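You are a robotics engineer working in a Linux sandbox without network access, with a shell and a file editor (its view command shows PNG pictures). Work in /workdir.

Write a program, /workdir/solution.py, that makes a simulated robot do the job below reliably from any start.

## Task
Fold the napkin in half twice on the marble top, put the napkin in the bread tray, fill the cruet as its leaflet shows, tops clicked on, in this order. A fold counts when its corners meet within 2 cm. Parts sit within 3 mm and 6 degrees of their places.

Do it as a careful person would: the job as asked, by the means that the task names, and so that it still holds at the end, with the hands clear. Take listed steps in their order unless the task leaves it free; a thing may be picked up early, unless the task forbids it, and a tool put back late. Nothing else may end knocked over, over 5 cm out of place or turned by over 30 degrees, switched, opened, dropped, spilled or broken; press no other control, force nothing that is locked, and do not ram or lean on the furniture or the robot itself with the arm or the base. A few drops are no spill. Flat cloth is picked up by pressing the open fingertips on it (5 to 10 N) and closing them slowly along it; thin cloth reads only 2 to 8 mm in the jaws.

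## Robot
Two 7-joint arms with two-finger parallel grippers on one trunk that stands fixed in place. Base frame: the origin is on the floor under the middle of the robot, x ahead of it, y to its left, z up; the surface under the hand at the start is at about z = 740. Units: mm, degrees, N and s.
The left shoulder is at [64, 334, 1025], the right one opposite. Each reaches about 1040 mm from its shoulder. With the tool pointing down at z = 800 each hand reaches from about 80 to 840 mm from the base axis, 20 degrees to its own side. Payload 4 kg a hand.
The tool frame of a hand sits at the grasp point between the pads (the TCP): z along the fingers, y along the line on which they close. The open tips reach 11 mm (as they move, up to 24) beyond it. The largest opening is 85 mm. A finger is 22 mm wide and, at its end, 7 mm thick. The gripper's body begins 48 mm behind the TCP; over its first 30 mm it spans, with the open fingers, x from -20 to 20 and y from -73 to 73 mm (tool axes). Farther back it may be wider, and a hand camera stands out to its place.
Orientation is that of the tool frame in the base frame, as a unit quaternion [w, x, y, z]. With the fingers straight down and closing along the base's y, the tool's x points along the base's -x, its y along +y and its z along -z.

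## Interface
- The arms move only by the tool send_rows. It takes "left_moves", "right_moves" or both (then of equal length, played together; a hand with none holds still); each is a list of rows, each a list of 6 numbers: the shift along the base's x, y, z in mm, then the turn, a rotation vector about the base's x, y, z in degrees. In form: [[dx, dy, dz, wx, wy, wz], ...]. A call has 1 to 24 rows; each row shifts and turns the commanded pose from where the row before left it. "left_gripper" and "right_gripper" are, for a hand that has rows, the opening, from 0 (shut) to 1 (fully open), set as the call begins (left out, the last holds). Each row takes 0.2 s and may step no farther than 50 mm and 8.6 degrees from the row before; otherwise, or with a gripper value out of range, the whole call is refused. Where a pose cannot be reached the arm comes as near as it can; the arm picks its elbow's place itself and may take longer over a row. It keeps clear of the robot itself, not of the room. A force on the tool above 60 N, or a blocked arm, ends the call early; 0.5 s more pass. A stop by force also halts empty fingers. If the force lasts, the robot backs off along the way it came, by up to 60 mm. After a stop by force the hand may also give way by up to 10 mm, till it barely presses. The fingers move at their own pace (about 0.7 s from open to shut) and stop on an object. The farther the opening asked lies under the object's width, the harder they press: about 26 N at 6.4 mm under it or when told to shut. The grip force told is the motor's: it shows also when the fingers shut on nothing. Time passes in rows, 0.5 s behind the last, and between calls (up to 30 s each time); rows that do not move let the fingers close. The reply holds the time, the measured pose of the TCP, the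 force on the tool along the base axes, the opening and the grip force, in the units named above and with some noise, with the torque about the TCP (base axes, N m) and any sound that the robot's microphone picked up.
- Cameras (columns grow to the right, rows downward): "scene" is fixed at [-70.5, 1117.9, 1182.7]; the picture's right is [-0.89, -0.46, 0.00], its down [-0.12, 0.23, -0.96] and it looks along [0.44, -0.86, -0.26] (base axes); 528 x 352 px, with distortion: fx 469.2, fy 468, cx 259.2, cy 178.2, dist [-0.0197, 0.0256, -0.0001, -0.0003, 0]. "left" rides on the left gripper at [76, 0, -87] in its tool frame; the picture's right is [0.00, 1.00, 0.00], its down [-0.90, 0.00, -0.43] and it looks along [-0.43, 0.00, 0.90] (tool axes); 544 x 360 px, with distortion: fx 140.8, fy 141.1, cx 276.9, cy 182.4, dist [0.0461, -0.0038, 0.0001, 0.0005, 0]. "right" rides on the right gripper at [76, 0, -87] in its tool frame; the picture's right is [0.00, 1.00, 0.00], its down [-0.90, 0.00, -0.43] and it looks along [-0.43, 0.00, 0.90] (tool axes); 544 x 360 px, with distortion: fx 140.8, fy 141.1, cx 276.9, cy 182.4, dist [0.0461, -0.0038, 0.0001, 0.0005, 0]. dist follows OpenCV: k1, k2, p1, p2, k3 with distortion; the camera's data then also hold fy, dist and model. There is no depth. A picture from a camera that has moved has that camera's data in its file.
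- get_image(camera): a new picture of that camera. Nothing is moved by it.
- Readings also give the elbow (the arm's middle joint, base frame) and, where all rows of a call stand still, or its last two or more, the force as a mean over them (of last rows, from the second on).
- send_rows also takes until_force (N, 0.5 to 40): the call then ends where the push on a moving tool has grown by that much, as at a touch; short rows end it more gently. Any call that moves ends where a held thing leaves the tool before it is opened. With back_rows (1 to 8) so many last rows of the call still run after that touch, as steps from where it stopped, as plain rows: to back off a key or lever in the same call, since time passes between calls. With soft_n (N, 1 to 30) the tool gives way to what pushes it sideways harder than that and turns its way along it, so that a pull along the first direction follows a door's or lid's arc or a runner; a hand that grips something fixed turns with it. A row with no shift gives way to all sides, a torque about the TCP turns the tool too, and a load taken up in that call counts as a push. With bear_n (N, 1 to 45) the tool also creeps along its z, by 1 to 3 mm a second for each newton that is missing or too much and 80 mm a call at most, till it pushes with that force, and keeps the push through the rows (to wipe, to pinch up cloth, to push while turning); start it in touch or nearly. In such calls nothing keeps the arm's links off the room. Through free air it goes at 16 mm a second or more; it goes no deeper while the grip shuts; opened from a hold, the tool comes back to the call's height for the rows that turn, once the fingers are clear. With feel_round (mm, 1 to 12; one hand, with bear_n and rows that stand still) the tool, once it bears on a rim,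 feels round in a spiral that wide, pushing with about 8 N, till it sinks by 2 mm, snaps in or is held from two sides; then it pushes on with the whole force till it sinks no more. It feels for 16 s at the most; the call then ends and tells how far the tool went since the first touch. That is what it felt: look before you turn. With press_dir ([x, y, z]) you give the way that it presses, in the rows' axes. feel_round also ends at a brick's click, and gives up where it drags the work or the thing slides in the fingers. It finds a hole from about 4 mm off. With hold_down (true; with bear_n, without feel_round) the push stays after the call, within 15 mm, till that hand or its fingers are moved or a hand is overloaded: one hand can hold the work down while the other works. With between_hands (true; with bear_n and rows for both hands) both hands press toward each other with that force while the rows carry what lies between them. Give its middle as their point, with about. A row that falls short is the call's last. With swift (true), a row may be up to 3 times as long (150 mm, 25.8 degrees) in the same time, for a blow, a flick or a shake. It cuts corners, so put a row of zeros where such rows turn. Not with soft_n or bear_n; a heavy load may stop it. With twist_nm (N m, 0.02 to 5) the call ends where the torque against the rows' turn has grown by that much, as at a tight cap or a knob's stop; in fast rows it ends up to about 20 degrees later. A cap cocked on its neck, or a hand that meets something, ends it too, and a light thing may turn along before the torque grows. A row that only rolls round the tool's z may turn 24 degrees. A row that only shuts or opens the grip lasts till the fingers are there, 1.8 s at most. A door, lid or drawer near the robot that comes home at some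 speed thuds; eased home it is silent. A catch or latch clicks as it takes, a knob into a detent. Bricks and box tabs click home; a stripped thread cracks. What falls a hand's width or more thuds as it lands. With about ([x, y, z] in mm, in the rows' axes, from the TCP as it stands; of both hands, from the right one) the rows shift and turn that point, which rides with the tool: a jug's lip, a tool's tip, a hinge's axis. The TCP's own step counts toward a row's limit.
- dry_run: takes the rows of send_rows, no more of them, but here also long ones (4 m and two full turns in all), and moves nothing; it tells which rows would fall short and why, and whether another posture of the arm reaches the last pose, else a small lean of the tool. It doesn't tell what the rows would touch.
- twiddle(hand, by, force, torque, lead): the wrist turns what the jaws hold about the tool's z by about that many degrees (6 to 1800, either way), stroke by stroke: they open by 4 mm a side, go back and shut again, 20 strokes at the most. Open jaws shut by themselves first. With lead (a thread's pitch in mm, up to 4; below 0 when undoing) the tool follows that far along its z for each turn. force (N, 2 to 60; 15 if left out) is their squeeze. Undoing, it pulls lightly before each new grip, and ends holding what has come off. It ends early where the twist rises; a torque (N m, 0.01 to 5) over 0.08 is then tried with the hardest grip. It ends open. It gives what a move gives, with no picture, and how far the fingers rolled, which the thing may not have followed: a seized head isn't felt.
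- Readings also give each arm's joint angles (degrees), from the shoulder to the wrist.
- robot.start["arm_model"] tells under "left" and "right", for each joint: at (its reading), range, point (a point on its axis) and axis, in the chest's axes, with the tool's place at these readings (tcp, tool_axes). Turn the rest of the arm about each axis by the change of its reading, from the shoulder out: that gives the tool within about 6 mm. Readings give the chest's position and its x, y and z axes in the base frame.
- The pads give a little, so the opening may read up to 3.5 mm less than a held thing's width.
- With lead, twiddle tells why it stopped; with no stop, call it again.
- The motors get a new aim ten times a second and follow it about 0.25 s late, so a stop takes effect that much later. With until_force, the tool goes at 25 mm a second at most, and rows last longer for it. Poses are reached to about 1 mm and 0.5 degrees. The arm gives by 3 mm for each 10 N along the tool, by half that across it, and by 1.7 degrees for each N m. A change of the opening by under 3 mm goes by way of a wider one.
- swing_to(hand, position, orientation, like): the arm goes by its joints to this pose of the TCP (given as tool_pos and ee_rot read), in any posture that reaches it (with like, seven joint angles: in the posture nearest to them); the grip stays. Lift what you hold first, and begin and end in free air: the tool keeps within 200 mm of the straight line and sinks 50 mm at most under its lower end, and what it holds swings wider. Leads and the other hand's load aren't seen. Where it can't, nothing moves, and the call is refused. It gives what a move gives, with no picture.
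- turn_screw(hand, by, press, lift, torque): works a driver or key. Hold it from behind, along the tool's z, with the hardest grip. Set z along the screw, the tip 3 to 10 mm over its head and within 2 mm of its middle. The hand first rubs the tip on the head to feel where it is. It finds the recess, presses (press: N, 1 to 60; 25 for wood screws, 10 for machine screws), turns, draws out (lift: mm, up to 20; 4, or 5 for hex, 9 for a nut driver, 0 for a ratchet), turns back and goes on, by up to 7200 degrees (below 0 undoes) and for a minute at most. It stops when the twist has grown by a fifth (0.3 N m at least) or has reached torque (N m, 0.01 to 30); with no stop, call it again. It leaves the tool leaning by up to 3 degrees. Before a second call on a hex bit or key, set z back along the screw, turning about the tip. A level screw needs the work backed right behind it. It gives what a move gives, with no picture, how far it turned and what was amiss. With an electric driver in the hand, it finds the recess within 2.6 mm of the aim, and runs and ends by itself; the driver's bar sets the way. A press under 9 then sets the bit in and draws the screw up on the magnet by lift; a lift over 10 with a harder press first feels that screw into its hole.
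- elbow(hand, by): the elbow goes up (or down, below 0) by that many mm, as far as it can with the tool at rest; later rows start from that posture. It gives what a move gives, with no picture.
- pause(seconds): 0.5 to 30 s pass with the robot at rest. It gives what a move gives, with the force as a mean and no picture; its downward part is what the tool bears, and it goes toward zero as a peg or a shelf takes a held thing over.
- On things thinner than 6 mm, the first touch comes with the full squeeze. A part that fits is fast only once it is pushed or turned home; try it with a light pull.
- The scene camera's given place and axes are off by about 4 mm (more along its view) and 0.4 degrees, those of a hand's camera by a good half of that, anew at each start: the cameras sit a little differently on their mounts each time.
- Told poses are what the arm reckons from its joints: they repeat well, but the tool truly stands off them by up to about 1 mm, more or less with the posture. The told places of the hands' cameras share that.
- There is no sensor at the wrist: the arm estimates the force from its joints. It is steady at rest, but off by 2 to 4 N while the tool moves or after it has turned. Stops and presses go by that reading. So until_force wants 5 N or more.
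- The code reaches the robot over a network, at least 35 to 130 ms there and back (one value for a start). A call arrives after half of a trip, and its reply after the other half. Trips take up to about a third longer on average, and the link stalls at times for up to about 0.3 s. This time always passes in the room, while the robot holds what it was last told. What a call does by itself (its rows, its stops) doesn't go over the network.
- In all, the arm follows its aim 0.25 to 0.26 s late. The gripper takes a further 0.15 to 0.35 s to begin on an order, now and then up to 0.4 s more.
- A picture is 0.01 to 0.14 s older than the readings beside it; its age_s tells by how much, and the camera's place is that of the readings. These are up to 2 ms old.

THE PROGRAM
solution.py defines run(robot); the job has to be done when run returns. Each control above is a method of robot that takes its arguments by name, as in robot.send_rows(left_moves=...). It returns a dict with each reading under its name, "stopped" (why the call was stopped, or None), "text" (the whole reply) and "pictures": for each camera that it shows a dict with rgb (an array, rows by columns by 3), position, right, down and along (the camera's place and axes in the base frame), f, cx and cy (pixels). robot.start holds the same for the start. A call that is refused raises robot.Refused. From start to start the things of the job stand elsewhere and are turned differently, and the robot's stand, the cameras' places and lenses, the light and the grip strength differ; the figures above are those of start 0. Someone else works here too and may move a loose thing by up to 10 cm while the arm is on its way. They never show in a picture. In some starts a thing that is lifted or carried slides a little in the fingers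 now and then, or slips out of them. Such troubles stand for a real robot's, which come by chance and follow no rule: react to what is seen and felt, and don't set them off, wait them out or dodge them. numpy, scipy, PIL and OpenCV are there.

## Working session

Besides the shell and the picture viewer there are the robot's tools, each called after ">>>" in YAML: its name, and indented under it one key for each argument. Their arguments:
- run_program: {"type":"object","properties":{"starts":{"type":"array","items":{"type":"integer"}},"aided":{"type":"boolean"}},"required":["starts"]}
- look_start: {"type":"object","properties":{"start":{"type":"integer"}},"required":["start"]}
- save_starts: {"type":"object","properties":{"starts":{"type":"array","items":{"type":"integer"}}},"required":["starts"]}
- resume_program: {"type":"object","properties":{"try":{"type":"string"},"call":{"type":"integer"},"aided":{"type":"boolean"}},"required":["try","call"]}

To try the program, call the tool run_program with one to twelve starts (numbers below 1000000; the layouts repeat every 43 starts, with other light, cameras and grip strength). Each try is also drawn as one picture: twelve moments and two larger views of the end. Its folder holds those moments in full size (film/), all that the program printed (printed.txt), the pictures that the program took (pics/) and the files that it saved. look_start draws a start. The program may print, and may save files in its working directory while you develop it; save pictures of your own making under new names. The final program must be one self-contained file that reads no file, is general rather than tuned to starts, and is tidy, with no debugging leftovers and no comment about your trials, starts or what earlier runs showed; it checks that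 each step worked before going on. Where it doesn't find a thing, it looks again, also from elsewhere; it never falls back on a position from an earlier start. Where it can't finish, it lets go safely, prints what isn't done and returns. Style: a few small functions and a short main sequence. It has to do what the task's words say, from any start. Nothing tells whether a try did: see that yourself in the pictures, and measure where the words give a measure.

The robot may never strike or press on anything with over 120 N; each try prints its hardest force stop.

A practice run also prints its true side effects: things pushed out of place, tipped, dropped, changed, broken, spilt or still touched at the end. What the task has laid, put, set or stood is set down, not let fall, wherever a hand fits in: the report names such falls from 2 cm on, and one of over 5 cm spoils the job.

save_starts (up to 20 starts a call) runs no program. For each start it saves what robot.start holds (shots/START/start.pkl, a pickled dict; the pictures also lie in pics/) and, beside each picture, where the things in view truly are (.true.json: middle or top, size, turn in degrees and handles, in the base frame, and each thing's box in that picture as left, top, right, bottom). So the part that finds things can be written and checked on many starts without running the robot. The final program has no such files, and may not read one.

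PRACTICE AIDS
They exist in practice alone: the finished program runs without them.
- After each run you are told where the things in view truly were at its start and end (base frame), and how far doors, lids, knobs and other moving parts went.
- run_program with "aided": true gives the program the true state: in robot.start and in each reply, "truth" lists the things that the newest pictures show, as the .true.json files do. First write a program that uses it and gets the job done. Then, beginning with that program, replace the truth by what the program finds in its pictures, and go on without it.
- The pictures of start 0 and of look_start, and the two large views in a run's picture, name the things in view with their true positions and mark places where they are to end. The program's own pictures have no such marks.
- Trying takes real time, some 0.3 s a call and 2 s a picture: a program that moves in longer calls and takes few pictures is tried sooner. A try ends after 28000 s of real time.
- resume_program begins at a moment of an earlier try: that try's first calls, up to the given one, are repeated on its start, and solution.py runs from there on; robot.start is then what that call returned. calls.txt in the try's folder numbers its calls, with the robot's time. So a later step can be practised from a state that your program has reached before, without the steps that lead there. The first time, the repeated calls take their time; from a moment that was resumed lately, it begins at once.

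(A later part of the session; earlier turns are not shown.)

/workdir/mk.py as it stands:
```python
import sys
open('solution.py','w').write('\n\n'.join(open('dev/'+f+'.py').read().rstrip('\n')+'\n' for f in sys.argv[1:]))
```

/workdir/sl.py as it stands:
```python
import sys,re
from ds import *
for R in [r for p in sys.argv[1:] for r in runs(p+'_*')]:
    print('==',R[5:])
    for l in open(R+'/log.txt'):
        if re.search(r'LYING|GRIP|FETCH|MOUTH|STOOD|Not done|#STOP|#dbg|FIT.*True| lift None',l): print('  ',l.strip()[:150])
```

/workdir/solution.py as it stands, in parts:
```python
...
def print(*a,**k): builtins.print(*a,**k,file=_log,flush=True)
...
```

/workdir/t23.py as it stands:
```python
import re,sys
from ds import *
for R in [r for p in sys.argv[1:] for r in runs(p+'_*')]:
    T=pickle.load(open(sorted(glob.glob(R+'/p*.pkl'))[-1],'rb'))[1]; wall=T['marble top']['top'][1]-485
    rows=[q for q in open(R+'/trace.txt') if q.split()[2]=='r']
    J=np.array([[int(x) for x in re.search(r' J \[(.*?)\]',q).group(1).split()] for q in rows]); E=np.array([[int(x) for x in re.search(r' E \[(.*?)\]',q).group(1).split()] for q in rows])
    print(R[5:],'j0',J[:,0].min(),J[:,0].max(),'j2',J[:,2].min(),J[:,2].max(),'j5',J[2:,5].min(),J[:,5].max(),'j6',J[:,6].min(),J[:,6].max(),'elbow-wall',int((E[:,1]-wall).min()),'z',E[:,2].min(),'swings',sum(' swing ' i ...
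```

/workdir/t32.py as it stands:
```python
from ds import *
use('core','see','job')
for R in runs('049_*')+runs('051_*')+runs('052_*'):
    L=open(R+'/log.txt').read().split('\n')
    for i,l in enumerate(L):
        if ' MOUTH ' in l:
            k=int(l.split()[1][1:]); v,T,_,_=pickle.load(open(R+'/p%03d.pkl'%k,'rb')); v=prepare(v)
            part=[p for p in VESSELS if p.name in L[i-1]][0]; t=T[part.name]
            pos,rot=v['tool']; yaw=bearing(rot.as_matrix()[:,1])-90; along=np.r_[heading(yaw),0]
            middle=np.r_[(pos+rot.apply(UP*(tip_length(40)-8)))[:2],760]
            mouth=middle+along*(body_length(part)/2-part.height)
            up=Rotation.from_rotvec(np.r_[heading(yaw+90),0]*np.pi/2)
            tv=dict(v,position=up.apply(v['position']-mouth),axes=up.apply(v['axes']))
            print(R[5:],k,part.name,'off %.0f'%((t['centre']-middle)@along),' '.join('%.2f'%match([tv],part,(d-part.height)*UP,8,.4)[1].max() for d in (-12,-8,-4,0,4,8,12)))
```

```bash
cd /workdir; python3 sl.py 052; python3 t23.py 052; python3 t32.py | grep 052
```

```text
== 052_start455
   120 p20 LYING oil bottle err [  1. -21.] 92 -179.0 90 [373.0, -201.0, 760.0]
   120 p20 GRIP 40 (-266, -12) axis 92 room 6
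   160 p20 FETCH True [429.0, -2.0, 760.0] 30.0 90 [420.  18. 760.]
   169 p21 MOUTH False
   209 p21 STOOD True [420.0, 19.0, 792.0] 0 [420.  18. 740.]
   239 p24 FIT oil bottle True
   293 p32 LYING salt shaker err [222. -96.] 92 -120.0 90 [408.0, -344.0, 760.0]
   293 p32 GRIP 40 (-95, -12) axis 92 room 10
   314 p32 FETCH False [408.0, -344.0, 760.0] -120.0 90 [420.  18. 760.]
   314 p32 STOOD False [408.0, -344.0, 760.0] 90 None
   325 p38 LYING salt shaker err [ 4. -2.] 148 -120.0 90 [408.0, -344.0, 760.0]
   325 p38 GRIP 40 (-211, 0) axis 148 room 9
   360 p38 FETCH True [423.0, 15.0, 760.0] 30.0 90 [420.  18. 760.]
   370 p39 MOUTH False
   412 p39 STOOD True [421.0, 18.0, 776.0] 0 [420.  18. 740.]
   445 p42 FIT salt shaker True
   497 p50 LYING chilli pot err [0. 0.] 76 167.0 90 [414.0, -262.0, 760.0]
   497 p50 GRIP 40 (-284, 0) axis 76 room 44
   539 p50 FETCH True [421.0, 17.0, 760.0] 30.0 90 [420.  18. 760.]
   548 p51 MOUTH False
   589 p51 STOOD True [420.0, 17.0, 768.0] 0 [420.  18. 740.]
   620 p54 FIT chilli pot True
   679 p62 LYING cheese pot err [0. 2.] 88 -3.0 90 [482.0, -184.0, 760.0]
   679 p62 GRIP 40 (-271, 0) axis 88 room 27
   722 p62 FETCH True [416.0, 18.0, 760.0] -150.0 90 [420.  18. 760.]
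   732 p63 MOUTH False
   771 p63 STOOD True [420.0, 18.0, 768.0] 0 [420.  18. 740.]
   802 p66 FIT cheese pot True
== 052_start456
   110 p20 LYING oil bottle err None 132 177.0 90 [203.0, -295.0, 760.0]
   110 p20 FETCH False [203.0, -295.0, 760.0] 177.0 90 [420.  -29.5 760. ]
   110 p20 STOOD False [203.0, -295.0, 760.0] 90 None
   130 p26 LYING oil bottle err None 116 177.0 90 [203.0, -295.0, 760.0]
   130 p26 FETCH False [203.0, -295.0, 760.0] 177.0 90 [420.  -29.5 760. ]
   130 p26 STOOD False [203.0, -295.0, 760.0] 90 None
   149 p32 LYING oil bottle err None 60 177.0 90 [203.0, -295.0, 760.0]
   149 p32 FETCH False [203.0, -295.0, 760.0] 177.0 90 [420.  -29.5 760. ]
   149 p32 STOOD False [203.0, -295.0, 760.0] 90 None
   171 p38 LYING oil bottle err None 56 177.0 90 [203.0, -295.0, 760.0]
   171 p38 FETCH False [203.0, -295.0, 760.0] 177.0 90 [420.  -29.5 760. ]
   171 p38 STOOD False [203.0, -295.0, 760.0] 90 None
   Not done oil bottle
   233 p46 LYING salt shaker err [ 1.  -1.5] 60 153.0 90 [438.0, -210.0, 760.0]
   233 p46 GRIP 40 (-122, 0) axis 60 room 44
   268 p46 FETCH True [420.0, -30.0, 760.0] -150.0 90 [420.  -29.5 760. ]
   277 p47 MOUTH True
   304 p47 STOOD True [420.0, -29.0, 775.0] 0 [420.  -29.5 740. ]
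   337 p50 FIT salt shaker True
   421 p61 FIT chilli pot True
   476 p69 LYING cheese pot err [1.  3.5] 100 7.0 90 [364.0, -371.0, 760.0]
   476 p69 GRIP 40 (-261, 0) axis 100 room 31
   516 p69 FETCH True [417.0, -27.0, 760.0] -150.0 90 [420.  -29.5 760. ]
   525 p70 MOUTH False
   568 p70 STOOD True [420.0, -30.0, 768.0] 0 [420.  -29.5 740. ]
   600 p73 FIT cheese pot True
== 052_start457
   116 p20 LYING oil bottle err [  1.5 -31.5] 80 -5.0 90 [517.0, -320.0, 760.0]
   116 p20 GRIP 40 (-267, 0) axis 80 room -5
   135 p20 FETCH False [517.0, -320.0, 760.0] -5.0 90 [420.   20.5 760. ]
   135 p20 STOOD False [517.0, -320.0, 760.0] 90 None
   147 p26 LYING oil bottle err [  1.5 -31.5] 76 -5.0 90 [517.0, -320.0, 760.0]
   147 p26 GRIP 40 (-267, 0) axis 76 room -5
   167 p26 FETCH False [517.0, -320.0, 760.0] -5.0 90 [420.   20.5 760. ]
   167 p26 STOOD False [517.0, -320.0, 760.0] 90 None
   181 p32 LYING oil bottle err [ -0.5 -31.5] 80 -5.0 90 [517.0, -320.0, 760.0]
   181 p32 GRIP 40 (-267, 0) axis 80 room -5
   199 p32 FETCH False [517.0, -320.0, 760.0] -5.0 90 [420.   20.5 760. ]
   199 p32 STOOD False [517.0, -320.0, 760.0] 90 None
   212 p38 LYING oil bottle err [ -0.5 -31.5] 80 -5.0 90 [517.0, -320.0, 760.0]
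   212 p38 GRIP 40 (-267, 0) axis 80 room -6
   232 p38 FETCH False [517.0, -320.0, 760.0] -5.0 90 [420.   20.5 760. ]
   232 p38 STOOD False [517.0, -320.0, 760.0] 90 None
   Not done oil bottle
   287 p46 LYING salt shaker err [ 1.5 -4.5] 84 174.0 90 [703.0, -395.0, 760.0]
   287 p46 GRIP 40 (-95, 0) axis 84 room 9
   324 p46 FETCH True [418.0, 26.0, 760.0] -150.0 90 [420.   20.5 760. ]
   333 p47 MOUTH True
   363 p47 STOOD True [418.0, 22.0, 776.0] 1 [420.   20.5 740. ]
   396 p50 FIT salt shaker True
   Not done chilli pot
   641 p101 FIT cheese pot True
== 052_start458
   114 p20 LYING oil bottle err [ 13.5 -19.5] 124 -143.0 90 [525.0, -279.0, 760.0]
   114 p20 GRIP 40 (-236, 12) axis 124 room 8
   148 p20 FETCH True [407.0, -14.0, 760.0] -149.0 90 [420.  -34.5 760. ]
   161 p21 MOUTH True
   192 p21 STOOD True [420.0, -34.0, 791.0] 0 [420.  -34.5 740. ]
   223 p24 FIT oil bottle True
   273 p32 LYING salt shaker err [-1.5 -0.5] 120 -153.0 90 [468.0, -246.0, 760.0]
   273 p32 GRIP 40 (-238, 0) axis 120 room 22
   314 p32 FETCH True [416.0, -37.0, 760.0] 30.0 90 [420.  -34.5 760. ]
   323 p33 MOUTH False
   365 p33 STOOD True [420.0, -34.0, 775.0] 0 [420.  -34.5 740. ]
   397 p36 FIT salt shaker True
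   504 p55 FIT chilli pot True
   556 p63 LYING cheese pot err [0.5 1.5] 88 -1.0 90 [538.0, -380.0, 760.0]
   556 p63 GRIP 40 (-270, 0) axis 88 room 20
   599 p63 FETCH True [420.0, -34.0, 760.0] -150.0 90 [420.  -34.5 760. ]
   608 p64 MOUTH False
   648 p64 STOOD True [421.0, -35.0, 767.0] 0 [420.  -34.5 740. ]
   683 p67 FIT cheese pot True
052_start455 j0 -6 74 j2 -41 48 j5 17 89 j6 -105 143 elbow-wall 129 z 1227 swings 0
052_start456 j0 -12 72 j2 -34 47 j5 16 85 j6 -69 144 elbow-wall 171 z 1242 swings 0
052_start457 j0 -16 62 j2 -36 42 j5 23 90 j6 -76 141 elbow-wall 108 z 1226 swings 0
052_start458 j0 -13 73 j2 -37 41 j5 15 88 j6 -106 146 elbow-wall 142 z 1222 swings 0
052_start455 21 oil bottle off 21 0.27 0.29 0.32 0.34 0.34 0.34 0.22
052_start455 39 salt shaker off 4 0.17 0.19 0.21 0.22 0.21 0.23 0.25
052_start455 51 chilli pot off 0 0.18 0.18 0.18 0.21 0.21 0.20 0.19
052_start455 63 cheese pot off -2 0.17 0.16 0.16 0.17 0.21 0.22 0.23
052_start456 47 salt shaker off 0 0.26 0.45 0.65 0.65 0.43 0.37 0.45
052_start456 70 cheese pot off -4 0.15 0.16 0.17 0.18 0.19 0.19 0.19
052_start457 47 salt shaker off -7 0.24 0.24 0.23 0.43 0.65 0.57 0.36
052_start458 21 oil bottle off -26 0.64 0.69 0.75 0.86 0.91 0.86 0.77
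052_start458 33 salt shaker off 0 0.16 0.16 0.17 0.19 0.19 0.22 0.24
052_start458 64 cheese pot off -0 0.19 0.19 0.20 0.22 0.24 0.25 0.26
```

```bash
cd /workdir && cp dev/core.py dev/core6.py && cp dev/see.py dev/see6.py && cp dev/job.py dev/job6.py && python3 mk.py core see job && wc solution.py && awk 'length>120{print FILENAME": "FNR": "length}' solution.py; python3 - <<'EOF'
import ast,re,collections
s=open('/workdir/solution.py').read(); t=ast.parse(s)
names=[n.name for n in ast.walk(t) if isinstance(n,(ast.FunctionDef,ast.ClassDef))]+[x.id for n in t.body if isinstance(n,ast.Assign) for g in n.targets for x in ast.walk(g) if isinstance(x,ast.Name)]+[a.asname or a.name for n in t.body if isinstance(n,(ast.Import,ast.ImportFrom)) for a in n.names]
print('unused',[n for n in names if len(re.findall(r'\b'+n+r'\b',s))<2])
import builtins
g={}; exec(s,g)
def walk(c):
    import dis
    for i in dis.get_instructions(c):
        if i.opname=='LOAD_GLOBAL' and i.argval not in g and not hasattr(builtins,i.argval): print('undefined',i.argval,c.co_name)
    for k in c.co_consts:
        if hasattr(k,'co_code'): walk(k)
walk(compile(s,'s','exec'))
print(sorted(((n.end_lineno-n.lineno+1,n.name) for n in ast.walk(t) if isinstance(n,ast.FunctionDef)),reverse=True)[:8])
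EOF
cat sm.py; grep -n "LEFT\|FIT\|pick\|survey" runs/052_start457/log.txt | sed -n 12,30p | cut -c1-150
```

```text
 1156  6972 53542 solution.py
unused ['run']
[(37, 'fold'), (24, 'draw_into_tray'), (22, 'stand_up'), (20, 'fit'), (19, 'match'), (18, 'take_stock'), (18, 'pinch'), (18, 'make_room')]
import sys,re
from ds import *
for R in [r for p in sys.argv[1:] for r in runs(p+'_*')]:
    t=open(R+'/log.txt').read()
    L=t.split('\n'); n=int(R.split('start')[1])
    print('== %d L%d'%(n,n%43),'folds',[re.search(r'max (\d+)',l).group(1) for l in L if ' FOLD ' in l or ' TRAY ' in l],'off',[l.split('off')[1] for l in L if ' TRAY ' in l],'gap',[l.split()[-1] for l in L if ' gap ' in l],'pins',sum(' pinch ' in l for l in L),'snaps',t.count('snap'),'surveys',t.count(' survey '))
    last=''
    for l in L:
        if ' plan ' in l: last=l.split('plan')[1]
        if re.search(r'False|None|PRESS|Not done|#STOP|#dbg',l) or ('#TXT' in l and 'snap' not in l): print('   ',l.strip()[:130],'<'+last[:40] if 'FIT' in l or 'PRESS' in l else '')
30:212 p38 survey ['1.5', '1.1', '2.0', 'oil bottle', '2.5', '1.0', '0.7', '2.5'] stand 0.7
33:232 p38 LEFT oil bottle [517.0, -320.0, 760.0] [736.0, 783.0] 90
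40:249 p40 pick [ 2.3  0.  50.9] 39.6 true [ 1.7 -0.8 50.6] 0
42:275 p40 LEFT salt shaker [703.0, -395.0, 760.0] [736.0, 783.0] 90
43:275 p40 FIT salt shaker False
44:287 p46 survey ['0.0', '0.7', 'salt shaker', 'oil bottle', '0.5', '0.5', '2.1', '2.5'] stand 0.7
48:324 p46 LEFT salt shaker [418.0, 26.0, 760.0] [737.0, 784.0] 90
53:359 p47 LEFT salt shaker [418.0, 22.0, 776.0] [740.0, 811.0] 1
58:381 p49 pick [ 0.1 -0.  51.9] 39.2 true [ 0.3 -0.2 50.6] 1
63:396 p50 LEFT salt shaker [597.0, -267.0, 781.0] [746.0, 816.0] 0
64:396 p50 FIT salt shaker True
68:405 p52 pick None 56.8 true [-1.5 -2.9 54.3] 0
69:410 p52 LEFT chilli pot [475.0, -328.0, 767.0] [740.0, 794.0] 0
70:410 p52 FIT chilli pot False
71:423 p58 survey ['1.5', '1.4', 'oil bottle', '1.6', '0.5', '0.7', '2.5'] stand 0.7
75:437 p60 pick None 56.4 true [-0.9 -0.6 53.1] 0
76:441 p60 LEFT chilli pot [475.0, -328.0, 767.0] [740.0, 794.0] 0
77:441 p60 FIT chilli pot False
78:454 p66 survey ['1.5', '1.1', 'oil bottle', '0.5', '0.5', '0.7', '2.5'] stand 0.7
```

>>> run_program:
  starts: [1032,1033,1034,1035,1036,1037,1038,1039,1040,1041,1042,1043]

```text
start 1032: the program ran to its end; ended at 1735 s after 1349 calls; force stops 0; side effects: none; picture: runs/053_start1032/film.png
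truly, at the start (base frame, mm): napkin middle [555.0, -18.0, 742.0], its own corners [[413.0, 131.0, 741.0], [403.0, -151.0, 754.0], [697.0, -172.0, 741.0], [710.0, 123.0, 741.0]], 99% lying open; marble top top [693.0, -65.0, 740.0], turned -90.0 degrees; tray top [596.0, 265.0, 745.0], turned -83.0 degrees; cruet stand middle [712.0, -354.0, 751.0], turned -87.0 degrees; oil bottle middle [556.0, -334.0, 791.0], turned -45.0 degrees; salt shaker middle [450.0, -374.0, 775.0], turned 77.0 degrees; chilli pot middle [608.0, -483.0, 767.0], turned -166.0 degrees; cheese pot middle [542.0, -436.0, 767.0], turned 86.0 degrees; bottle cap middle [405.0, -277.0, 748.0], turned -30.0 degrees; shaker top middle [425.0, -479.0, 749.0], turned 171.0 degrees; cheese pot lid middle [646.0, -220.0, 747.0], turned 68.0 degrees; bread tray middle [596.0, 265.0, 757.0], turned -83.0 degrees; cruet leaflet middle [903.0, -231.0, 873.0], turned -91.0 degrees
truly, at the end (base frame, mm): napkin middle [598.0, 270.0, 748.0], its own corners [[541.0, 189.0, 748.0], [544.0, 187.0, 747.0], [542.0, 186.0, 746.0], [541.0, 189.0, 750.0]], 25% lying open; marble top top [693.0, -65.0, 740.0], turned -90.0 degrees; tray top [594.0, 271.0, 745.0], turned -84.0 degrees; cruet stand middle [715.0, -354.0, 751.0], turned -86.0 degrees; oil bottle middle [747.0, -319.0, 797.0], turned -44.0 degrees; salt shaker middle [752.0, -386.0, 781.0], turned -95.0 degrees; chilli pot middle [681.0, -323.0, 773.0], turned -132.0 degrees; cheese pot middle [685.0, -389.0, 773.0], turned 157.0 degrees; bottle cap middle [405.0, -277.0, 748.0], turned -30.0 degrees; shaker top middle [780.0, -93.0, 749.0], turned -145.0 degrees; chilli pot lid middle [681.0, -323.0, 799.0], turned -117.0 degrees; cheese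 pot lid middle [685.0, -389.0, 799.0], turned -2.0 degrees; bread tray middle [594.0, 271.0, 757.0], turned -84.0 degrees; label middle [638.0, 498.0, 816.0], turned -90.0 degrees; mailer right inner wall middle [505.0, 574.0, 741.0], turned to 0.0 degrees (shut 90.0, open 0.0); label feeder middle [691.0, 498.0, 777.0], turned -90.0 degrees
truly, parts that move: mailer right inner wall turns from 90 (shut) to 0 (open) degrees: 0 at the start, 0 to 0 on the way, 0 at the end; mailer right wall top turns from 90 (shut) to 0 (open) degrees: 0 at the start, 0 to 0 on the way, 0 at the end
Not done: filling the cruet (the shaker top is not in its place)

start 1033: the program ran to its end; ended at 662 s after 453 calls; force stops 0; side effects: none; picture: runs/053_start1033/film.png
truly, at the start (base frame, mm): napkin middle [700.0, 29.0, 741.0], its own corners [[544.0, 162.0, 741.0], [559.0, -120.0, 741.0], [856.0, -112.0, 741.0], [840.0, 185.0, 741.0]], 100% lying open; marble top top [743.0, -15.0, 740.0], turned -90.0 degrees; tray top [716.0, 318.0, 745.0], turned -57.0 degrees; cruet stand middle [659.0, -338.0, 751.0], turned -161.0 degrees; oil bottle middle [607.0, -173.0, 791.0], turned -171.0 degrees; salt shaker middle [527.0, -456.0, 775.0], turned 6.0 degrees; chilli pot middle [447.0, -447.0, 767.0], turned -132.0 degrees; cheese pot middle [814.0, -253.0, 767.0], turned -18.0 degrees; bottle cap middle [498.0, -68.0, 748.0], turned 115.0 degrees; shaker top middle [692.0, -196.0, 749.0], turned -18.0 degrees; chilli pot lid middle [530.0, -367.0, 747.0], turned 61.0 degrees; cheese pot lid middle [476.0, -258.0, 747.0], turned -53.0 degrees
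truly, at the end (base frame, mm): napkin middle [708.0, 342.0, 748.0], its own corners [[687.0, 242.0, 748.0], [688.0, 248.0, 747.0], [689.0, 248.0, 746.0], [689.0, 242.0, 750.0]], 26% lying open; marble top top [743.0, -15.0, 740.0], turned -90.0 degrees; tray top [699.0, 344.0, 745.0], turned -58.0 degrees; cruet stand middle [659.0, -338.0, 751.0], turned -161.0 degrees; oil bottle middle [701.0, -360.0, 797.0], turned -144.0 degrees; salt shaker middle [638.0, -381.0, 781.0], turned 16.0 degrees; chilli pot middle [679.0, -297.0, 773.0], turned -133.0 degrees; cheese pot middle [617.0, -317.0, 773.0], turned -18.0 degrees; bottle cap middle [701.0, -360.0, 845.0], turned 113.0 degrees; shaker top middle [638.0, -381.0, 817.0], turned -79.0 degrees; chilli pot lid middle [679.0, -297.0, 799.0], turned 93.0 degrees; cheese pot lid middle [617.0, -317.0, 799.0], turned -106.0 degrees; bread tray middle [699.0, 344.0, 757.0], turned -58.0 degrees; label middle [688.0, 548.0, 816.0], turned -90.0 degrees; mailer right inner wall middle [555.0, 624.0, 741.0], turned to 0.0 degrees (shut 90.0, open 0.0); label feeder middle [741.0, 548.0, 777.0], turned -90.0 degrees
truly, parts that move: mailer right inner wall turns from 90 (shut) to 0 (open) degrees: 0 at the start, 0 to 0 on the way, 0 at the end

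start 1034: the program ran to its end; ended at 561 s after 367 calls; force stops 0; side effects: none; picture: runs/053_start1034/film.png
truly, at the start (base frame, mm): napkin middle [652.0, -69.0, 741.0], its own corners [[482.0, 47.0, 741.0], [528.0, -233.0, 741.0], [823.0, -193.0, 741.0], [774.0, 101.0, 741.0]], 100% lying open; marble top top [743.0, -115.0, 740.0], turned -90.0 degrees; tray top [719.0, 214.0, 745.0], turned -76.0 degrees; cruet stand middle [753.0, -374.0, 751.0], turned -7.0 degrees; oil bottle middle [487.0, -493.0, 791.0], turned 44.0 degrees; salt shaker middle [494.0, -254.0, 775.0], turned -24.0 degrees; chilli pot middle [813.0, -511.0, 767.0], turned 133.0 degrees; cheese pot middle [559.0, -525.0, 767.0], turned 16.0 degrees; bottle cap middle [607.0, -344.0, 748.0], turned 93.0 degrees; shaker top middle [474.0, -354.0, 749.0], turned -12.0 degrees; chilli pot lid middle [612.0, -429.0, 747.0], turned 15.0 degrees; cheese pot lid middle [600.0, -276.0, 747.0], turned -97.0 degrees
truly, at the end (base frame, mm): napkin middle [726.0, 238.0, 749.0], its own corners [[673.0, 152.0, 748.0], [679.0, 154.0, 747.0], [679.0, 153.0, 746.0], [676.0, 154.0, 749.0]], 25% lying open; marble top top [743.0, -115.0, 740.0], turned -90.0 degrees; tray top [715.0, 235.0, 745.0], turned -76.0 degrees; cruet stand middle [753.0, -374.0, 751.0], turned -7.0 degrees; oil bottle middle [726.0, -338.0, 797.0], turned -36.0 degrees; salt shaker middle [790.0, -346.0, 781.0], turned 0.0 degrees; chilli pot middle [718.0, -403.0, 773.0], turned -174.0 degrees; cheese pot middle [783.0, -412.0, 773.0], turned 63.0 degrees; bottle cap middle [726.0, -338.0, 845.0], turned 94.0 degrees; shaker top middle [790.0, -346.0, 817.0], turned -11.0 degrees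; chilli pot lid middle [718.0, -403.0, 799.0], turned 24.0 degrees; cheese pot lid middle [783.0, -412.0, 799.0], turned -119.0 degrees; label middle [688.0, 448.0, 816.0], turned -90.0 degrees; mailer right inner wall middle [555.0, 524.0, 741.0], turned to 0.0 degrees (shut 90.0, open 0.0); bread tray middle [715.0, 235.0, 757.0], turned -76.0 degrees; label feeder middle [741.0, 448.0, 777.0], turned -90.0 degrees
truly, parts that move: mailer right inner wall turns from 90 (shut) to 0 (open) degrees: 0 at the start, 0 to 0 on the way, 0 at the end; mailer right wall top turns from 90 (shut) to 0 (open) degrees: 0 at the start, 0 to 0 on the way, 0 at the end

start 1035: the program ran to its end; ended at 477 s after 291 calls; force stops 0; side effects: none; picture: runs/053_start1035/film.png
truly, at the start (base frame, mm): napkin middle [501.0, -23.0, 741.0], its own corners [[326.0, 85.0, 741.0], [384.0, -191.0, 741.0], [677.0, -138.0, 741.0], [615.0, 153.0, 741.0]], 100% lying open; marble top top [593.0, -65.0, 740.0], turned -90.0 degrees; tray top [642.0, 278.0, 745.0], turned -111.0 degrees; cruet stand middle [631.0, -440.0, 751.0], turned -118.0 degrees; oil bottle middle [435.0, -299.0, 791.0], turned 156.0 degrees; salt shaker middle [504.0, -381.0, 775.0], turned -85.0 degrees; chilli pot middle [503.0, -480.0, 767.0], turned 72.0 degrees; cheese pot middle [332.0, -359.0, 767.0], turned 81.0 degrees; bottle cap middle [309.0, -237.0, 748.0], turned -29.0 degrees; shaker top middle [507.0, -218.0, 749.0], turned -152.0 degrees; chilli pot lid middle [362.0, -487.0, 747.0], turned -51.0 degrees; cheese pot lid middle [433.0, -431.0, 747.0], turned -102.0 degrees; bread tray middle [642.0, 278.0, 757.0], turned -111.0 degrees
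truly, at the end (base frame, mm): napkin middle [650.0, 265.0, 748.0], its own corners [[569.0, 207.0, 748.0], [573.0, 205.0, 746.0], [574.0, 203.0, 746.0], [572.0, 206.0, 754.0]], 26% lying open; marble top top [593.0, -65.0, 740.0], turned -90.0 degrees; tray top [642.0, 278.0, 745.0], turned -111.0 degrees; cruet stand middle [631.0, -440.0, 751.0], turned -118.0 degrees; oil bottle middle [676.0, -426.0, 797.0], turned 148.0 degrees; salt shaker middle [644.0, -485.0, 781.0], turned -23.0 degrees; chilli pot middle [617.0, -396.0, 773.0], turned 44.0 degrees; cheese pot middle [587.0, -454.0, 773.0], turned 79.0 degrees; bottle cap middle [676.0, -426.0, 845.0], turned -28.0 degrees; shaker top middle [644.0, -485.0, 817.0], turned -90.0 degrees; chilli pot lid middle [617.0, -396.0, 799.0], turned -35.0 degrees; cheese pot lid middle [587.0, -454.0, 799.0], turned -115.0 degrees; label middle [538.0, 498.0, 816.0], turned -90.0 degrees; bread tray middle [642.0, 278.0, 757.0], turned -111.0 degrees; label feeder middle [591.0, 498.0, 777.0], turned -90.0 degrees; mailer right inner wall middle [406.0, 574.0, 741.0], turned to 0.0 degrees (shut 90.0, open 0.0)
truly, parts that move: mailer right inner wall turns from 90 (shut) to 0 (open) degrees: 0 at the start, 0 to 0 on the way, 0 at the end

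start 1036: the program ran to its end; ended at 567 s after 395 calls; force stops 0; side effects: none; picture: runs/053_start1036/film.png
truly, at the start (base frame, mm): napkin middle [571.0, 43.0, 741.0], its own corners [[408.0, 169.0, 741.0], [437.0, -112.0, 741.0], [734.0, -90.0, 741.0], [703.0, 206.0, 741.0]], 100% lying open; marble top top [643.0, -15.0, 740.0], turned -90.0 degrees; tray top [591.0, 344.0, 745.0], turned -78.0 degrees; cruet stand middle [644.0, -218.0, 751.0], turned -98.0 degrees; oil bottle middle [688.0, -409.0, 791.0], turned -66.0 degrees; salt shaker middle [442.0, -238.0, 775.0], turned 155.0 degrees; chilli pot middle [503.0, -306.0, 767.0], turned -88.0 degrees; cheese pot middle [520.0, -192.0, 767.0], turned 4.0 degrees; bottle cap middle [530.0, -429.0, 748.0], turned -21.0 degrees; shaker top middle [364.0, -60.0, 749.0], turned -80.0 degrees; chilli pot lid middle [423.0, -424.0, 747.0], turned -40.0 degrees; cheese pot lid middle [613.0, -369.0, 747.0], turned 175.0 degrees; bread tray middle [591.0, 344.0, 757.0], turned -78.0 degrees
truly, at the end (base frame, mm): napkin middle [591.0, 348.0, 748.0], its own corners [[666.0, 283.0, 748.0], [670.0, 289.0, 746.0], [671.0, 291.0, 746.0], [660.0, 281.0, 748.0]], 26% lying open; marble top top [643.0, -15.0, 740.0], turned -90.0 degrees; tray top [591.0, 344.0, 745.0], turned -78.0 degrees; cruet stand middle [645.0, -218.0, 751.0], turned -98.0 degrees; oil bottle middle [682.0, -190.0, 797.0], turned -62.0 degrees; salt shaker middle [673.0, -255.0, 781.0], turned 120.0 degrees; chilli pot middle [616.0, -181.0, 773.0], turned -36.0 degrees; cheese pot middle [609.0, -246.0, 773.0], turned 1.0 degrees; bottle cap middle [682.0, -190.0, 845.0], turned 19.0 degrees;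 shaker top middle [673.0, -255.0, 817.0], turned -74.0 degrees; chilli pot lid middle [616.0, -181.0, 799.0], turned -122.0 degrees; cheese pot lid middle [609.0, -246.0, 799.0], turned -177.0 degrees; bread tray middle [591.0, 344.0, 757.0], turned -78.0 degrees; label middle [588.0, 548.0, 816.0], turned -90.0 degrees; label feeder middle [641.0, 548.0, 777.0], turned -90.0 degrees; mailer right inner wall middle [456.0, 624.0, 741.0], turned to 0.0 degrees (shut 90.0, open 0.0)
truly, parts that move: mailer right inner wall turns from 90 (shut) to 0 (open) degrees: 0 at the start, 0 to 0 on the way, 0 at the end; mailer right wall top turns from 90 (shut) to 0 (open) degrees: 0 at the start, 0 to 0 on the way, 0 at the end

start 1037: the program ran to its end; ended at 521 s after 337 calls; force stops 0; side effects: none; picture: runs/053_start1037/film.png
truly, at the start (base frame, mm): napkin middle [500.0, -20.0, 741.0], its own corners [[346.0, 117.0, 741.0], [356.0, -166.0, 741.0], [654.0, -164.0, 741.0], [643.0, 133.0, 741.0]], 99% lying open; marble top top [593.0, -65.0, 740.0], turned -90.0 degrees; tray top [393.0, 248.0, 745.0], turned -95.0 degrees; cruet stand middle [580.0, -349.0, 751.0], turned -90.0 degrees; oil bottle middle [404.0, -270.0, 791.0], turned -148.0 degrees; salt shaker middle [407.0, -354.0, 775.0], turned 120.0 degrees; chilli pot middle [469.0, -274.0, 767.0], turned 86.0 degrees; cheese pot middle [611.0, -467.0, 767.0], turned -151.0 degrees; bottle cap middle [573.0, -245.0, 748.0], turned 176.0 degrees; shaker top middle [425.0, -474.0, 749.0], turned -131.0 degrees; chilli pot lid middle [332.0, -511.0, 747.0], turned 65.0 degrees; cheese pot lid middle [298.0, -430.0, 747.0], turned 11.0 degrees; bread tray middle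 [393.0, 248.0, 757.0], turned -95.0 degrees
truly, at the end (base frame, mm): napkin middle [395.0, 286.0, 748.0], its own corners [[461.0, 209.0, 748.0], [456.0, 210.0, 747.0], [456.0, 212.0, 746.0], [463.0, 213.0, 751.0]], 25% lying open; marble top top [593.0, -65.0, 740.0], turned -90.0 degrees; tray top [395.0, 273.0, 745.0], turned -96.0 degrees; cruet stand middle [580.0, -349.0, 751.0], turned -90.0 degrees; oil bottle middle [613.0, -318.0, 797.0], turned -137.0 degrees; salt shaker middle [613.0, -383.0, 781.0], turned 79.0 degrees; chilli pot middle [548.0, -317.0, 773.0], turned 120.0 degrees; cheese pot middle [548.0, -381.0, 773.0], turned -153.0 degrees; bottle cap middle [613.0, -318.0, 845.0], turned 173.0 degrees; shaker top middle [613.0, -383.0, 817.0], turned -123.0 degrees; chilli pot lid middle [548.0, -317.0, 799.0], turned 124.0 degrees; cheese pot lid middle [548.0, -381.0, 799.0], turned 22.0 degrees; bread tray middle [395.0, 273.0, 757.0], turned -96.0 degrees; label middle [538.0, 498.0, 816.0], turned -90.0 degrees; label feeder middle [591.0, 498.0, 777.0], turned -90.0 degrees; mailer right inner wall middle [406.0, 574.0, 741.0], turned to 0.0 degrees (shut 90.0, open 0.0)
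truly, parts that move: mailer right inner wall turns from 90 (shut) to 0 (open) degrees: 0 at the start, 0 to 0 on the way, 0 at the end; mailer right wall top turns from 90 (shut) to 0 (open) degrees: 0 at the start, 0 to 0 on the way, 0 at the end

start 1038: the program ran to its end; ended at 685 s after 491 calls; force stops 0; side effects: none; picture: runs/053_start1038/film.png
truly, at the start (base frame, mm): napkin middle [525.0, 22.0, 741.0], its own corners [[356.0, 139.0, 741.0], [399.0, -141.0, 741.0], [694.0, -104.0, 741.0], [649.0, 190.0, 741.0]], 100% lying open; marble top top [593.0, -15.0, 740.0], turned -90.0 degrees; tray top [542.0, 316.0, 745.0], turned -70.0 degrees; cruet stand middle [617.0, -392.0, 751.0], turned 98.0 degrees; oil bottle middle [543.0, -189.0, 791.0], turned -76.0 degrees; salt shaker middle [471.0, -266.0, 775.0], turned 118.0 degrees; chilli pot middle [402.0, -423.0, 767.0], turned -74.0 degrees; cheese pot middle [322.0, -124.0, 767.0], turned 109.0 degrees; bottle cap middle [318.0, -201.0, 748.0], turned -60.0 degrees; shaker top middle [413.0, -185.0, 749.0], turned 3.0 degrees; chilli pot lid middle [397.0, -305.0, 747.0], turned -77.0 degrees; cheese pot lid middle [323.0, -342.0, 747.0], turned -46.0 degrees; cruet leaflet middle [812.0, -202.0, 873.0], turned -91.0 degrees
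truly, at the end (base frame, mm): napkin middle [533.0, 327.0, 748.0], its own corners [[618.0, 274.0, 747.0], [617.0, 277.0, 747.0], [616.0, 279.0, 746.0], [614.0, 275.0, 752.0]], 25% lying open; marble top top [593.0, -15.0, 740.0], turned -90.0 degrees; tray top [539.0, 325.0, 745.0], turned -70.0 degrees; cruet stand middle [617.0, -392.0, 751.0], turned 97.0 degrees; oil bottle middle [588.0, -430.0, 797.0], turned -58.0 degrees; salt shaker middle [579.0, -363.0, 781.0], turned 102.0 degrees; chilli pot middle [654.0, -420.0, 773.0], turned -19.0 degrees; cheese pot middle [645.0, -355.0, 773.0], turned 108.0 degrees; bottle cap middle [588.0, -430.0, 845.0], turned -73.0 degrees; shaker top middle [579.0, -363.0, 817.0], turned 27.0 degrees; chilli pot lid middle [654.0, -420.0, 799.0], turned -63.0 degrees; cheese pot lid middle [645.0, -355.0, 799.0], turned -21.0 degrees; bread tray middle [539.0, 325.0, 757.0], turned -70.0 degrees; label middle [538.0, 548.0, 816.0], turned -90.0 degrees; label feeder middle [591.0, 548.0, 777.0], turned -90.0 degrees; cruet leaflet middle [812.0, -202.0, 873.0], turned -91.0 degrees
truly, parts that move: mailer right inner wall turns from 90 (shut) to 0 (open) degrees: 0 at the start, 0 to 0 on the way, 0 at the end; mailer right wall top turns from 90 (shut) to 0 (open) degrees: 0 at the start, 0 to 0 on the way, 0 at the end

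start 1039: the program ran to its end; ended at 491 s after 315 calls; force stops 0; side effects: none; picture: runs/053_start1039/film.png
truly, at the start (base frame, mm): napkin middle [508.0, -53.0, 741.0], its own corners [[350.0, 79.0, 741.0], [369.0, -204.0, 741.0], [667.0, -191.0, 741.0], [645.0, 104.0, 741.0]], 99% lying open; marble top top [593.0, -115.0, 740.0], turned -90.0 degrees; tray top [506.0, 230.0, 745.0], turned -119.0 degrees; cruet stand middle [559.0, -343.0, 751.0], turned -94.0 degrees; oil bottle middle [457.0, -517.0, 791.0], turned 46.0 degrees; salt shaker middle [420.0, -353.0, 775.0], turned -30.0 degrees; chilli pot middle [323.0, -352.0, 767.0], turned -125.0 degrees; cheese pot middle [593.0, -490.0, 767.0], turned -147.0 degrees; bottle cap middle [352.0, -414.0, 748.0], turned 175.0 degrees; shaker top middle [315.0, -238.0, 749.0], turned 22.0 degrees; chilli pot lid middle [363.0, -487.0, 747.0], turned -3.0 degrees; cheese pot lid middle [413.0, -426.0, 747.0], turned -86.0 degrees; bread tray middle [506.0, 230.0, 757.0], turned -119.0 degrees
truly, at the end (base frame, mm): napkin middle [528.0, 266.0, 748.0], its own corners [[556.0, 169.0, 749.0], [556.0, 172.0, 747.0], [556.0, 173.0, 746.0], [562.0, 171.0, 752.0]], 26% lying open; marble top top [593.0, -115.0, 740.0], turned -90.0 degrees; tray top [523.0, 260.0, 745.0], turned -118.0 degrees; cruet stand middle [560.0, -343.0, 751.0], turned -94.0 degrees; oil bottle middle [595.0, -314.0, 797.0], turned 48.0 degrees; salt shaker middle [590.0, -379.0, 781.0], turned -67.0 degrees; chilli pot middle [530.0, -309.0, 773.0], turned -68.0 degrees; cheese pot middle [525.0, -374.0, 773.0], turned -146.0 degrees; bottle cap middle [595.0, -314.0, 845.0], turned -173.0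 degrees; shaker top middle [590.0, -379.0, 817.0], turned -58.0 degrees; chilli pot lid middle [530.0, -309.0, 799.0], turned -3.0 degrees; cheese pot lid middle [525.0, -374.0, 799.0], turned -77.0 degrees; label middle [538.0, 448.0, 816.0], turned -90.0 degrees; bread tray middle [523.0, 260.0, 757.0], turned -118.0 degrees; label feeder middle [591.0, 448.0, 777.0], turned -90.0 degrees; mailer right inner wall middle [406.0, 524.0, 741.0], turned to 0.0 degrees (shut 90.0, open 0.0)
truly, parts that move: mailer right inner wall turns from 90 (shut) to 0 (open) degrees: 0 at the start, 0 to 0 on the way, 0 at the end; mailer right wall top turns from 90 (shut) to 0 (open) degrees: 0 at the start, 0 to 0 on the way, 0 at the end

start 1040: the program ran to its end; ended at 534 s after 322 calls; force stops 0; side effects: none; picture: runs/053_start1040/film.png
truly, at the start (base frame, mm): napkin middle [675.0, -24.0, 741.0], its own corners [[504.0, 90.0, 741.0], [553.0, -189.0, 741.0], [847.0, -146.0, 741.0], [795.0, 147.0, 741.0]], 100% lying open; marble top top [743.0, -65.0, 740.0], turned -90.0 degrees; tray top [561.0, 279.0, 745.0], turned -83.0 degrees; cruet stand middle [740.0, -348.0, 751.0], turned -96.0 degrees; oil bottle middle [629.0, -300.0, 791.0], turned -177.0 degrees; salt shaker middle [535.0, -279.0, 775.0], turned 16.0 degrees; chilli pot middle [458.0, -504.0, 767.0], turned 64.0 degrees; cheese pot middle [593.0, -365.0, 767.0], turned 114.0 degrees; bottle cap middle [528.0, -446.0, 748.0], turned 57.0 degrees; shaker top middle [485.0, -373.0, 749.0], turned -124.0 degrees; chilli pot lid middle [438.0, -292.0, 747.0], turned 13.0 degrees; cheese pot lid middle [757.0, -214.0, 747.0], turned 158.0 degrees; bread tray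 middle [561.0, 279.0, 757.0], turned -83.0 degrees
truly, at the end (base frame, mm): napkin middle [561.0, 281.0, 748.0], its own corners [[634.0, 213.0, 748.0], [630.0, 213.0, 747.0], [630.0, 215.0, 746.0], [636.0, 215.0, 750.0]], 25% lying open; marble top top [743.0, -65.0, 740.0], turned -90.0 degrees; tray top [561.0, 279.0, 745.0], turned -83.0 degrees; cruet stand middle [740.0, -348.0, 751.0], turned -96.0 degrees; oil bottle middle [777.0, -319.0, 797.0], turned 21.0 degrees; salt shaker middle [770.0, -385.0, 781.0], turned 116.0 degrees; chilli pot middle [711.0, -313.0, 773.0], turned -71.0 degrees; cheese pot middle [705.0, -377.0, 773.0], turned 84.0 degrees; bottle cap middle [777.0, -319.0, 845.0], turned -110.0 degrees; shaker top middle [770.0, -385.0, 817.0], turned 73.0 degrees; chilli pot lid middle [711.0, -313.0, 799.0], turned -66.0 degrees; cheese pot lid middle [705.0, -377.0, 799.0], turned 55.0 degrees; bread tray middle [561.0, 279.0, 757.0], turned -83.0 degrees; label middle [688.0, 498.0, 816.0], turned -90.0 degrees; mailer right inner wall middle [555.0, 574.0, 741.0], turned to 0.0 degrees (shut 90.0, open 0.0); label feeder middle [741.0, 498.0, 777.0], turned -90.0 degrees
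truly, parts that move: mailer right inner wall turns from 90 (shut) to 0 (open) degrees: 0 at the start, 0 to 0 on the way, 0 at the end; mailer right wall top turns from 90 (shut) to 0 (open) degrees: 0 at the start, 0 to 0 on the way, 0 at the end

start 1041: the program ran to its end; ended at 616 s after 429 calls; force stops 0; side effects: none; picture: runs/053_start1041/film.png
truly, at the start (base frame, mm): napkin middle [631.0, -33.0, 741.0], its own corners [[476.0, 102.0, 741.0], [489.0, -180.0, 741.0], [786.0, -175.0, 741.0], [772.0, 123.0, 741.0]], 100% lying open; marble top top [692.0, -65.0, 740.0], turned -90.0 degrees; tray top [629.0, 273.0, 745.0], turned -69.0 degrees; cruet stand middle [702.0, -422.0, 751.0], turned 91.0 degrees; oil bottle middle [407.0, -145.0, 791.0], turned -72.0 degrees; salt shaker middle [484.0, -372.0, 775.0], turned 116.0 degrees; chilli pot middle [621.0, -254.0, 767.0], turned 156.0 degrees; cheese pot middle [440.0, -475.0, 767.0], turned -8.0 degrees; bottle cap middle [554.0, -227.0, 748.0], turned 93.0 degrees; shaker top middle [441.0, -301.0, 749.0], turned 59.0 degrees; chilli pot lid middle [498.0, -228.0, 747.0], turned -102.0 degrees; cheese pot lid middle [515.0, -458.0, 747.0], turned 81.0 degrees
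truly, at the end (base frame, mm): napkin middle [639.0, 276.0, 748.0], its own corners [[609.0, 180.0, 747.0], [607.0, 184.0, 746.0], [609.0, 184.0, 746.0], [613.0, 180.0, 749.0]], 26% lying open; marble top top [692.0, -65.0, 740.0], turned -90.0 degrees; tray top [629.0, 273.0, 745.0], turned -69.0 degrees; cruet stand middle [703.0, -422.0, 751.0], turned 91.0 degrees; oil bottle middle [672.0, -456.0, 797.0], turned -46.0 degrees; salt shaker middle [670.0, -389.0, 781.0], turned 91.0 degrees; chilli pot middle [738.0, -455.0, 773.0], turned 159.0 degrees; cheese pot middle [737.0, -388.0, 773.0], turned 49.0 degrees; bottle cap middle [672.0, -456.0, 845.0], turned 110.0 degrees; shaker top middle [670.0, -389.0, 817.0], turned 74.0 degrees; chilli pot lid middle [738.0, -455.0, 799.0], turned -98.0 degrees; cheese pot lid middle [737.0, -388.0, 799.0], turned 99.0 degrees; bread tray middle [629.0, 273.0, 757.0], turned -69.0 degrees; label middle [638.0, 498.0, 816.0], turned -90.0 degrees; mailer right inner wall middle [506.0, 574.0, 741.0], turned to 0.0 degrees (shut 90.0, open 0.0); label feeder middle [691.0, 498.0, 777.0], turned -90.0 degrees
truly, parts that move: mailer right inner wall turns from 90 (shut) to 0 (open) degrees: 0 at the start, 0 to 0 on the way, 0 at the end

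start 1042: the program ran to its end; ended at 512 s after 344 calls; force stops 0; side effects: none; picture: runs/053_start1042/film.png
truly, at the start (base frame, mm): napkin middle [515.0, -90.0, 741.0], its own corners [[356.0, 40.0, 741.0], [377.0, -241.0, 741.0], [675.0, -227.0, 741.0], [651.0, 70.0, 741.0]], 99% lying open; marble top top [592.0, -115.0, 740.0], turned -90.0 degrees; tray top [483.0, 247.0, 745.0], turned -98.0 degrees; cruet stand middle [599.0, -355.0, 751.0], turned 164.0 degrees; oil bottle middle [558.0, -490.0, 791.0], turned 64.0 degrees; salt shaker middle [442.0, -397.0, 775.0], turned -146.0 degrees; chilli pot middle [412.0, -271.0, 767.0], turned 20.0 degrees; cheese pot middle [365.0, -356.0, 767.0], turned -97.0 degrees; bottle cap middle [329.0, -272.0, 748.0], turned 165.0 degrees; shaker top middle [364.0, -470.0, 749.0], turned -58.0 degrees; chilli pot lid middle [295.0, -546.0, 747.0], turned 134.0 degrees; cheese pot lid middle [462.0, -534.0, 747.0], turned 67.0 degrees; cruet leaflet middle [812.0, -240.0, 873.0], turned -92.0 degrees; bread tray middle [483.0, 247.0, 757.0], turned -98.0 degrees
truly, at the end (base frame, mm): napkin middle [498.0, 249.0, 748.0], its own corners [[556.0, 166.0, 748.0], [568.0, 181.0, 746.0], [569.0, 183.0, 746.0], [553.0, 168.0, 751.0]], 27% lying open; marble top top [592.0, -115.0, 740.0], turned -90.0 degrees; tray top [483.0, 247.0, 745.0], turned -98.0 degrees; cruet stand middle [600.0, -355.0, 751.0], turned 164.0 degrees; oil bottle middle [623.0, -397.0, 797.0], turned 65.0 degrees; salt shaker middle [558.0, -379.0, 781.0], turned -127.0 degrees; chilli pot middle [642.0, -333.0, 773.0], turned 4.0 degrees; cheese pot middle [578.0, -315.0, 773.0], turned -82.0 degrees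; bottle cap middle [623.0, -397.0, 845.0], turned 158.0 degrees; shaker top middle [558.0, -379.0, 817.0], turned -59.0 degrees; chilli pot lid middle [642.0, -333.0, 799.0], turned 82.0 degrees; cheese pot lid middle [578.0, -315.0, 799.0], turned 5.0 degrees; label middle [538.0, 448.0, 816.0], turned -90.0 degrees; bread tray middle [483.0, 247.0, 757.0], turned -98.0 degrees; label feeder middle [591.0, 448.0, 777.0], turned -90.0 degrees; mailer right inner wall middle [406.0, 524.0, 741.0], turned to 0.0 degrees (shut 90.0, open 0.0)
truly, parts that move: mailer right inner wall turns from 90 (shut) to 0 (open) degrees: 0 at the start, 0 to 0 on the way, 0 at the end

start 1043: the program ran to its end; ended at 638 s after 413 calls; force stops 0; side effects: none; picture: runs/053_start1043/film.png
truly, at the start (base frame, mm): napkin middle [590.0, 31.0, 741.0], its own corners [[420.0, 146.0, 741.0], [468.0, -133.0, 741.0], [762.0, -90.0, 741.0], [714.0, 194.0, 745.0]], 99% lying open; marble top top [643.0, -15.0, 740.0], turned -90.0 degrees; tray top [675.0, 303.0, 745.0], turned -101.0 degrees; cruet stand middle [631.0, -387.0, 751.0], turned -13.0 degrees; oil bottle middle [690.0, -260.0, 791.0], turned -57.0 degrees; salt shaker middle [422.0, -225.0, 775.0], turned 70.0 degrees; chilli pot middle [650.0, -178.0, 767.0], turned 164.0 degrees; cheese pot middle [430.0, -368.0, 767.0], turned -114.0 degrees; bottle cap middle [344.0, -261.0, 748.0], turned 121.0 degrees; shaker top middle [455.0, -304.0, 749.0], turned 90.0 degrees; chilli pot lid middle [368.0, -448.0, 747.0], turned 22.0 degrees; cheese pot lid middle [561.0, -230.0, 747.0], turned 157.0 degrees
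truly, at the end (base frame, mm): napkin middle [673.0, 344.0, 748.0], its own corners [[585.0, 304.0, 749.0], [587.0, 285.0, 747.0], [590.0, 283.0, 746.0], [588.0, 301.0, 752.0]], 27% lying open; marble top top [643.0, -15.0, 740.0], turned -90.0 degrees; tray top [682.0, 340.0, 745.0], turned -100.0 degrees; cruet stand middle [631.0, -387.0, 751.0], turned -13.0 degrees; oil bottle middle [608.0, -347.0, 797.0], turned -138.0 degrees; salt shaker middle [672.0, -362.0, 781.0], turned 90.0 degrees; chilli pot middle [590.0, -413.0, 773.0], turned 113.0 degrees; cheese pot middle [656.0, -427.0, 773.0], turned -107.0 degrees; bottle cap middle [608.0, -347.0, 845.0], turned 122.0 degrees; shaker top middle [672.0, -362.0, 817.0], turned 92.0 degrees; chilli pot lid middle [590.0, -413.0, 799.0], turned 34.0 degrees; cheese pot lid middle [656.0, -427.0, 799.0], turned 162.0 degrees; label middle [588.0, 548.0, 816.0], turned -90.0 degrees; bread tray middle [682.0, 340.0, 757.0], turned -100.0 degrees; label feeder middle [641.0, 548.0, 777.0], turned -90.0 degrees; mailer right inner wall middle [456.0, 624.0, 741.0], turned to 0.0 degrees (shut 90.0, open 0.0)
truly, parts that move: mailer right inner wall turns from 90 (shut) to 0 (open) degrees: 0 at the start, 0 to 0 on the way, 0 at the end; mailer right lid wing turns from 90 (shut) to 0 (open) degrees: 0 at the start, 0 to 0 on the way, 0 at the end; mailer right wall top turns from 90 (shut) to 0 (open) degrees: 0 at the start, 0 to 0 on the way, 0 at the end
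```

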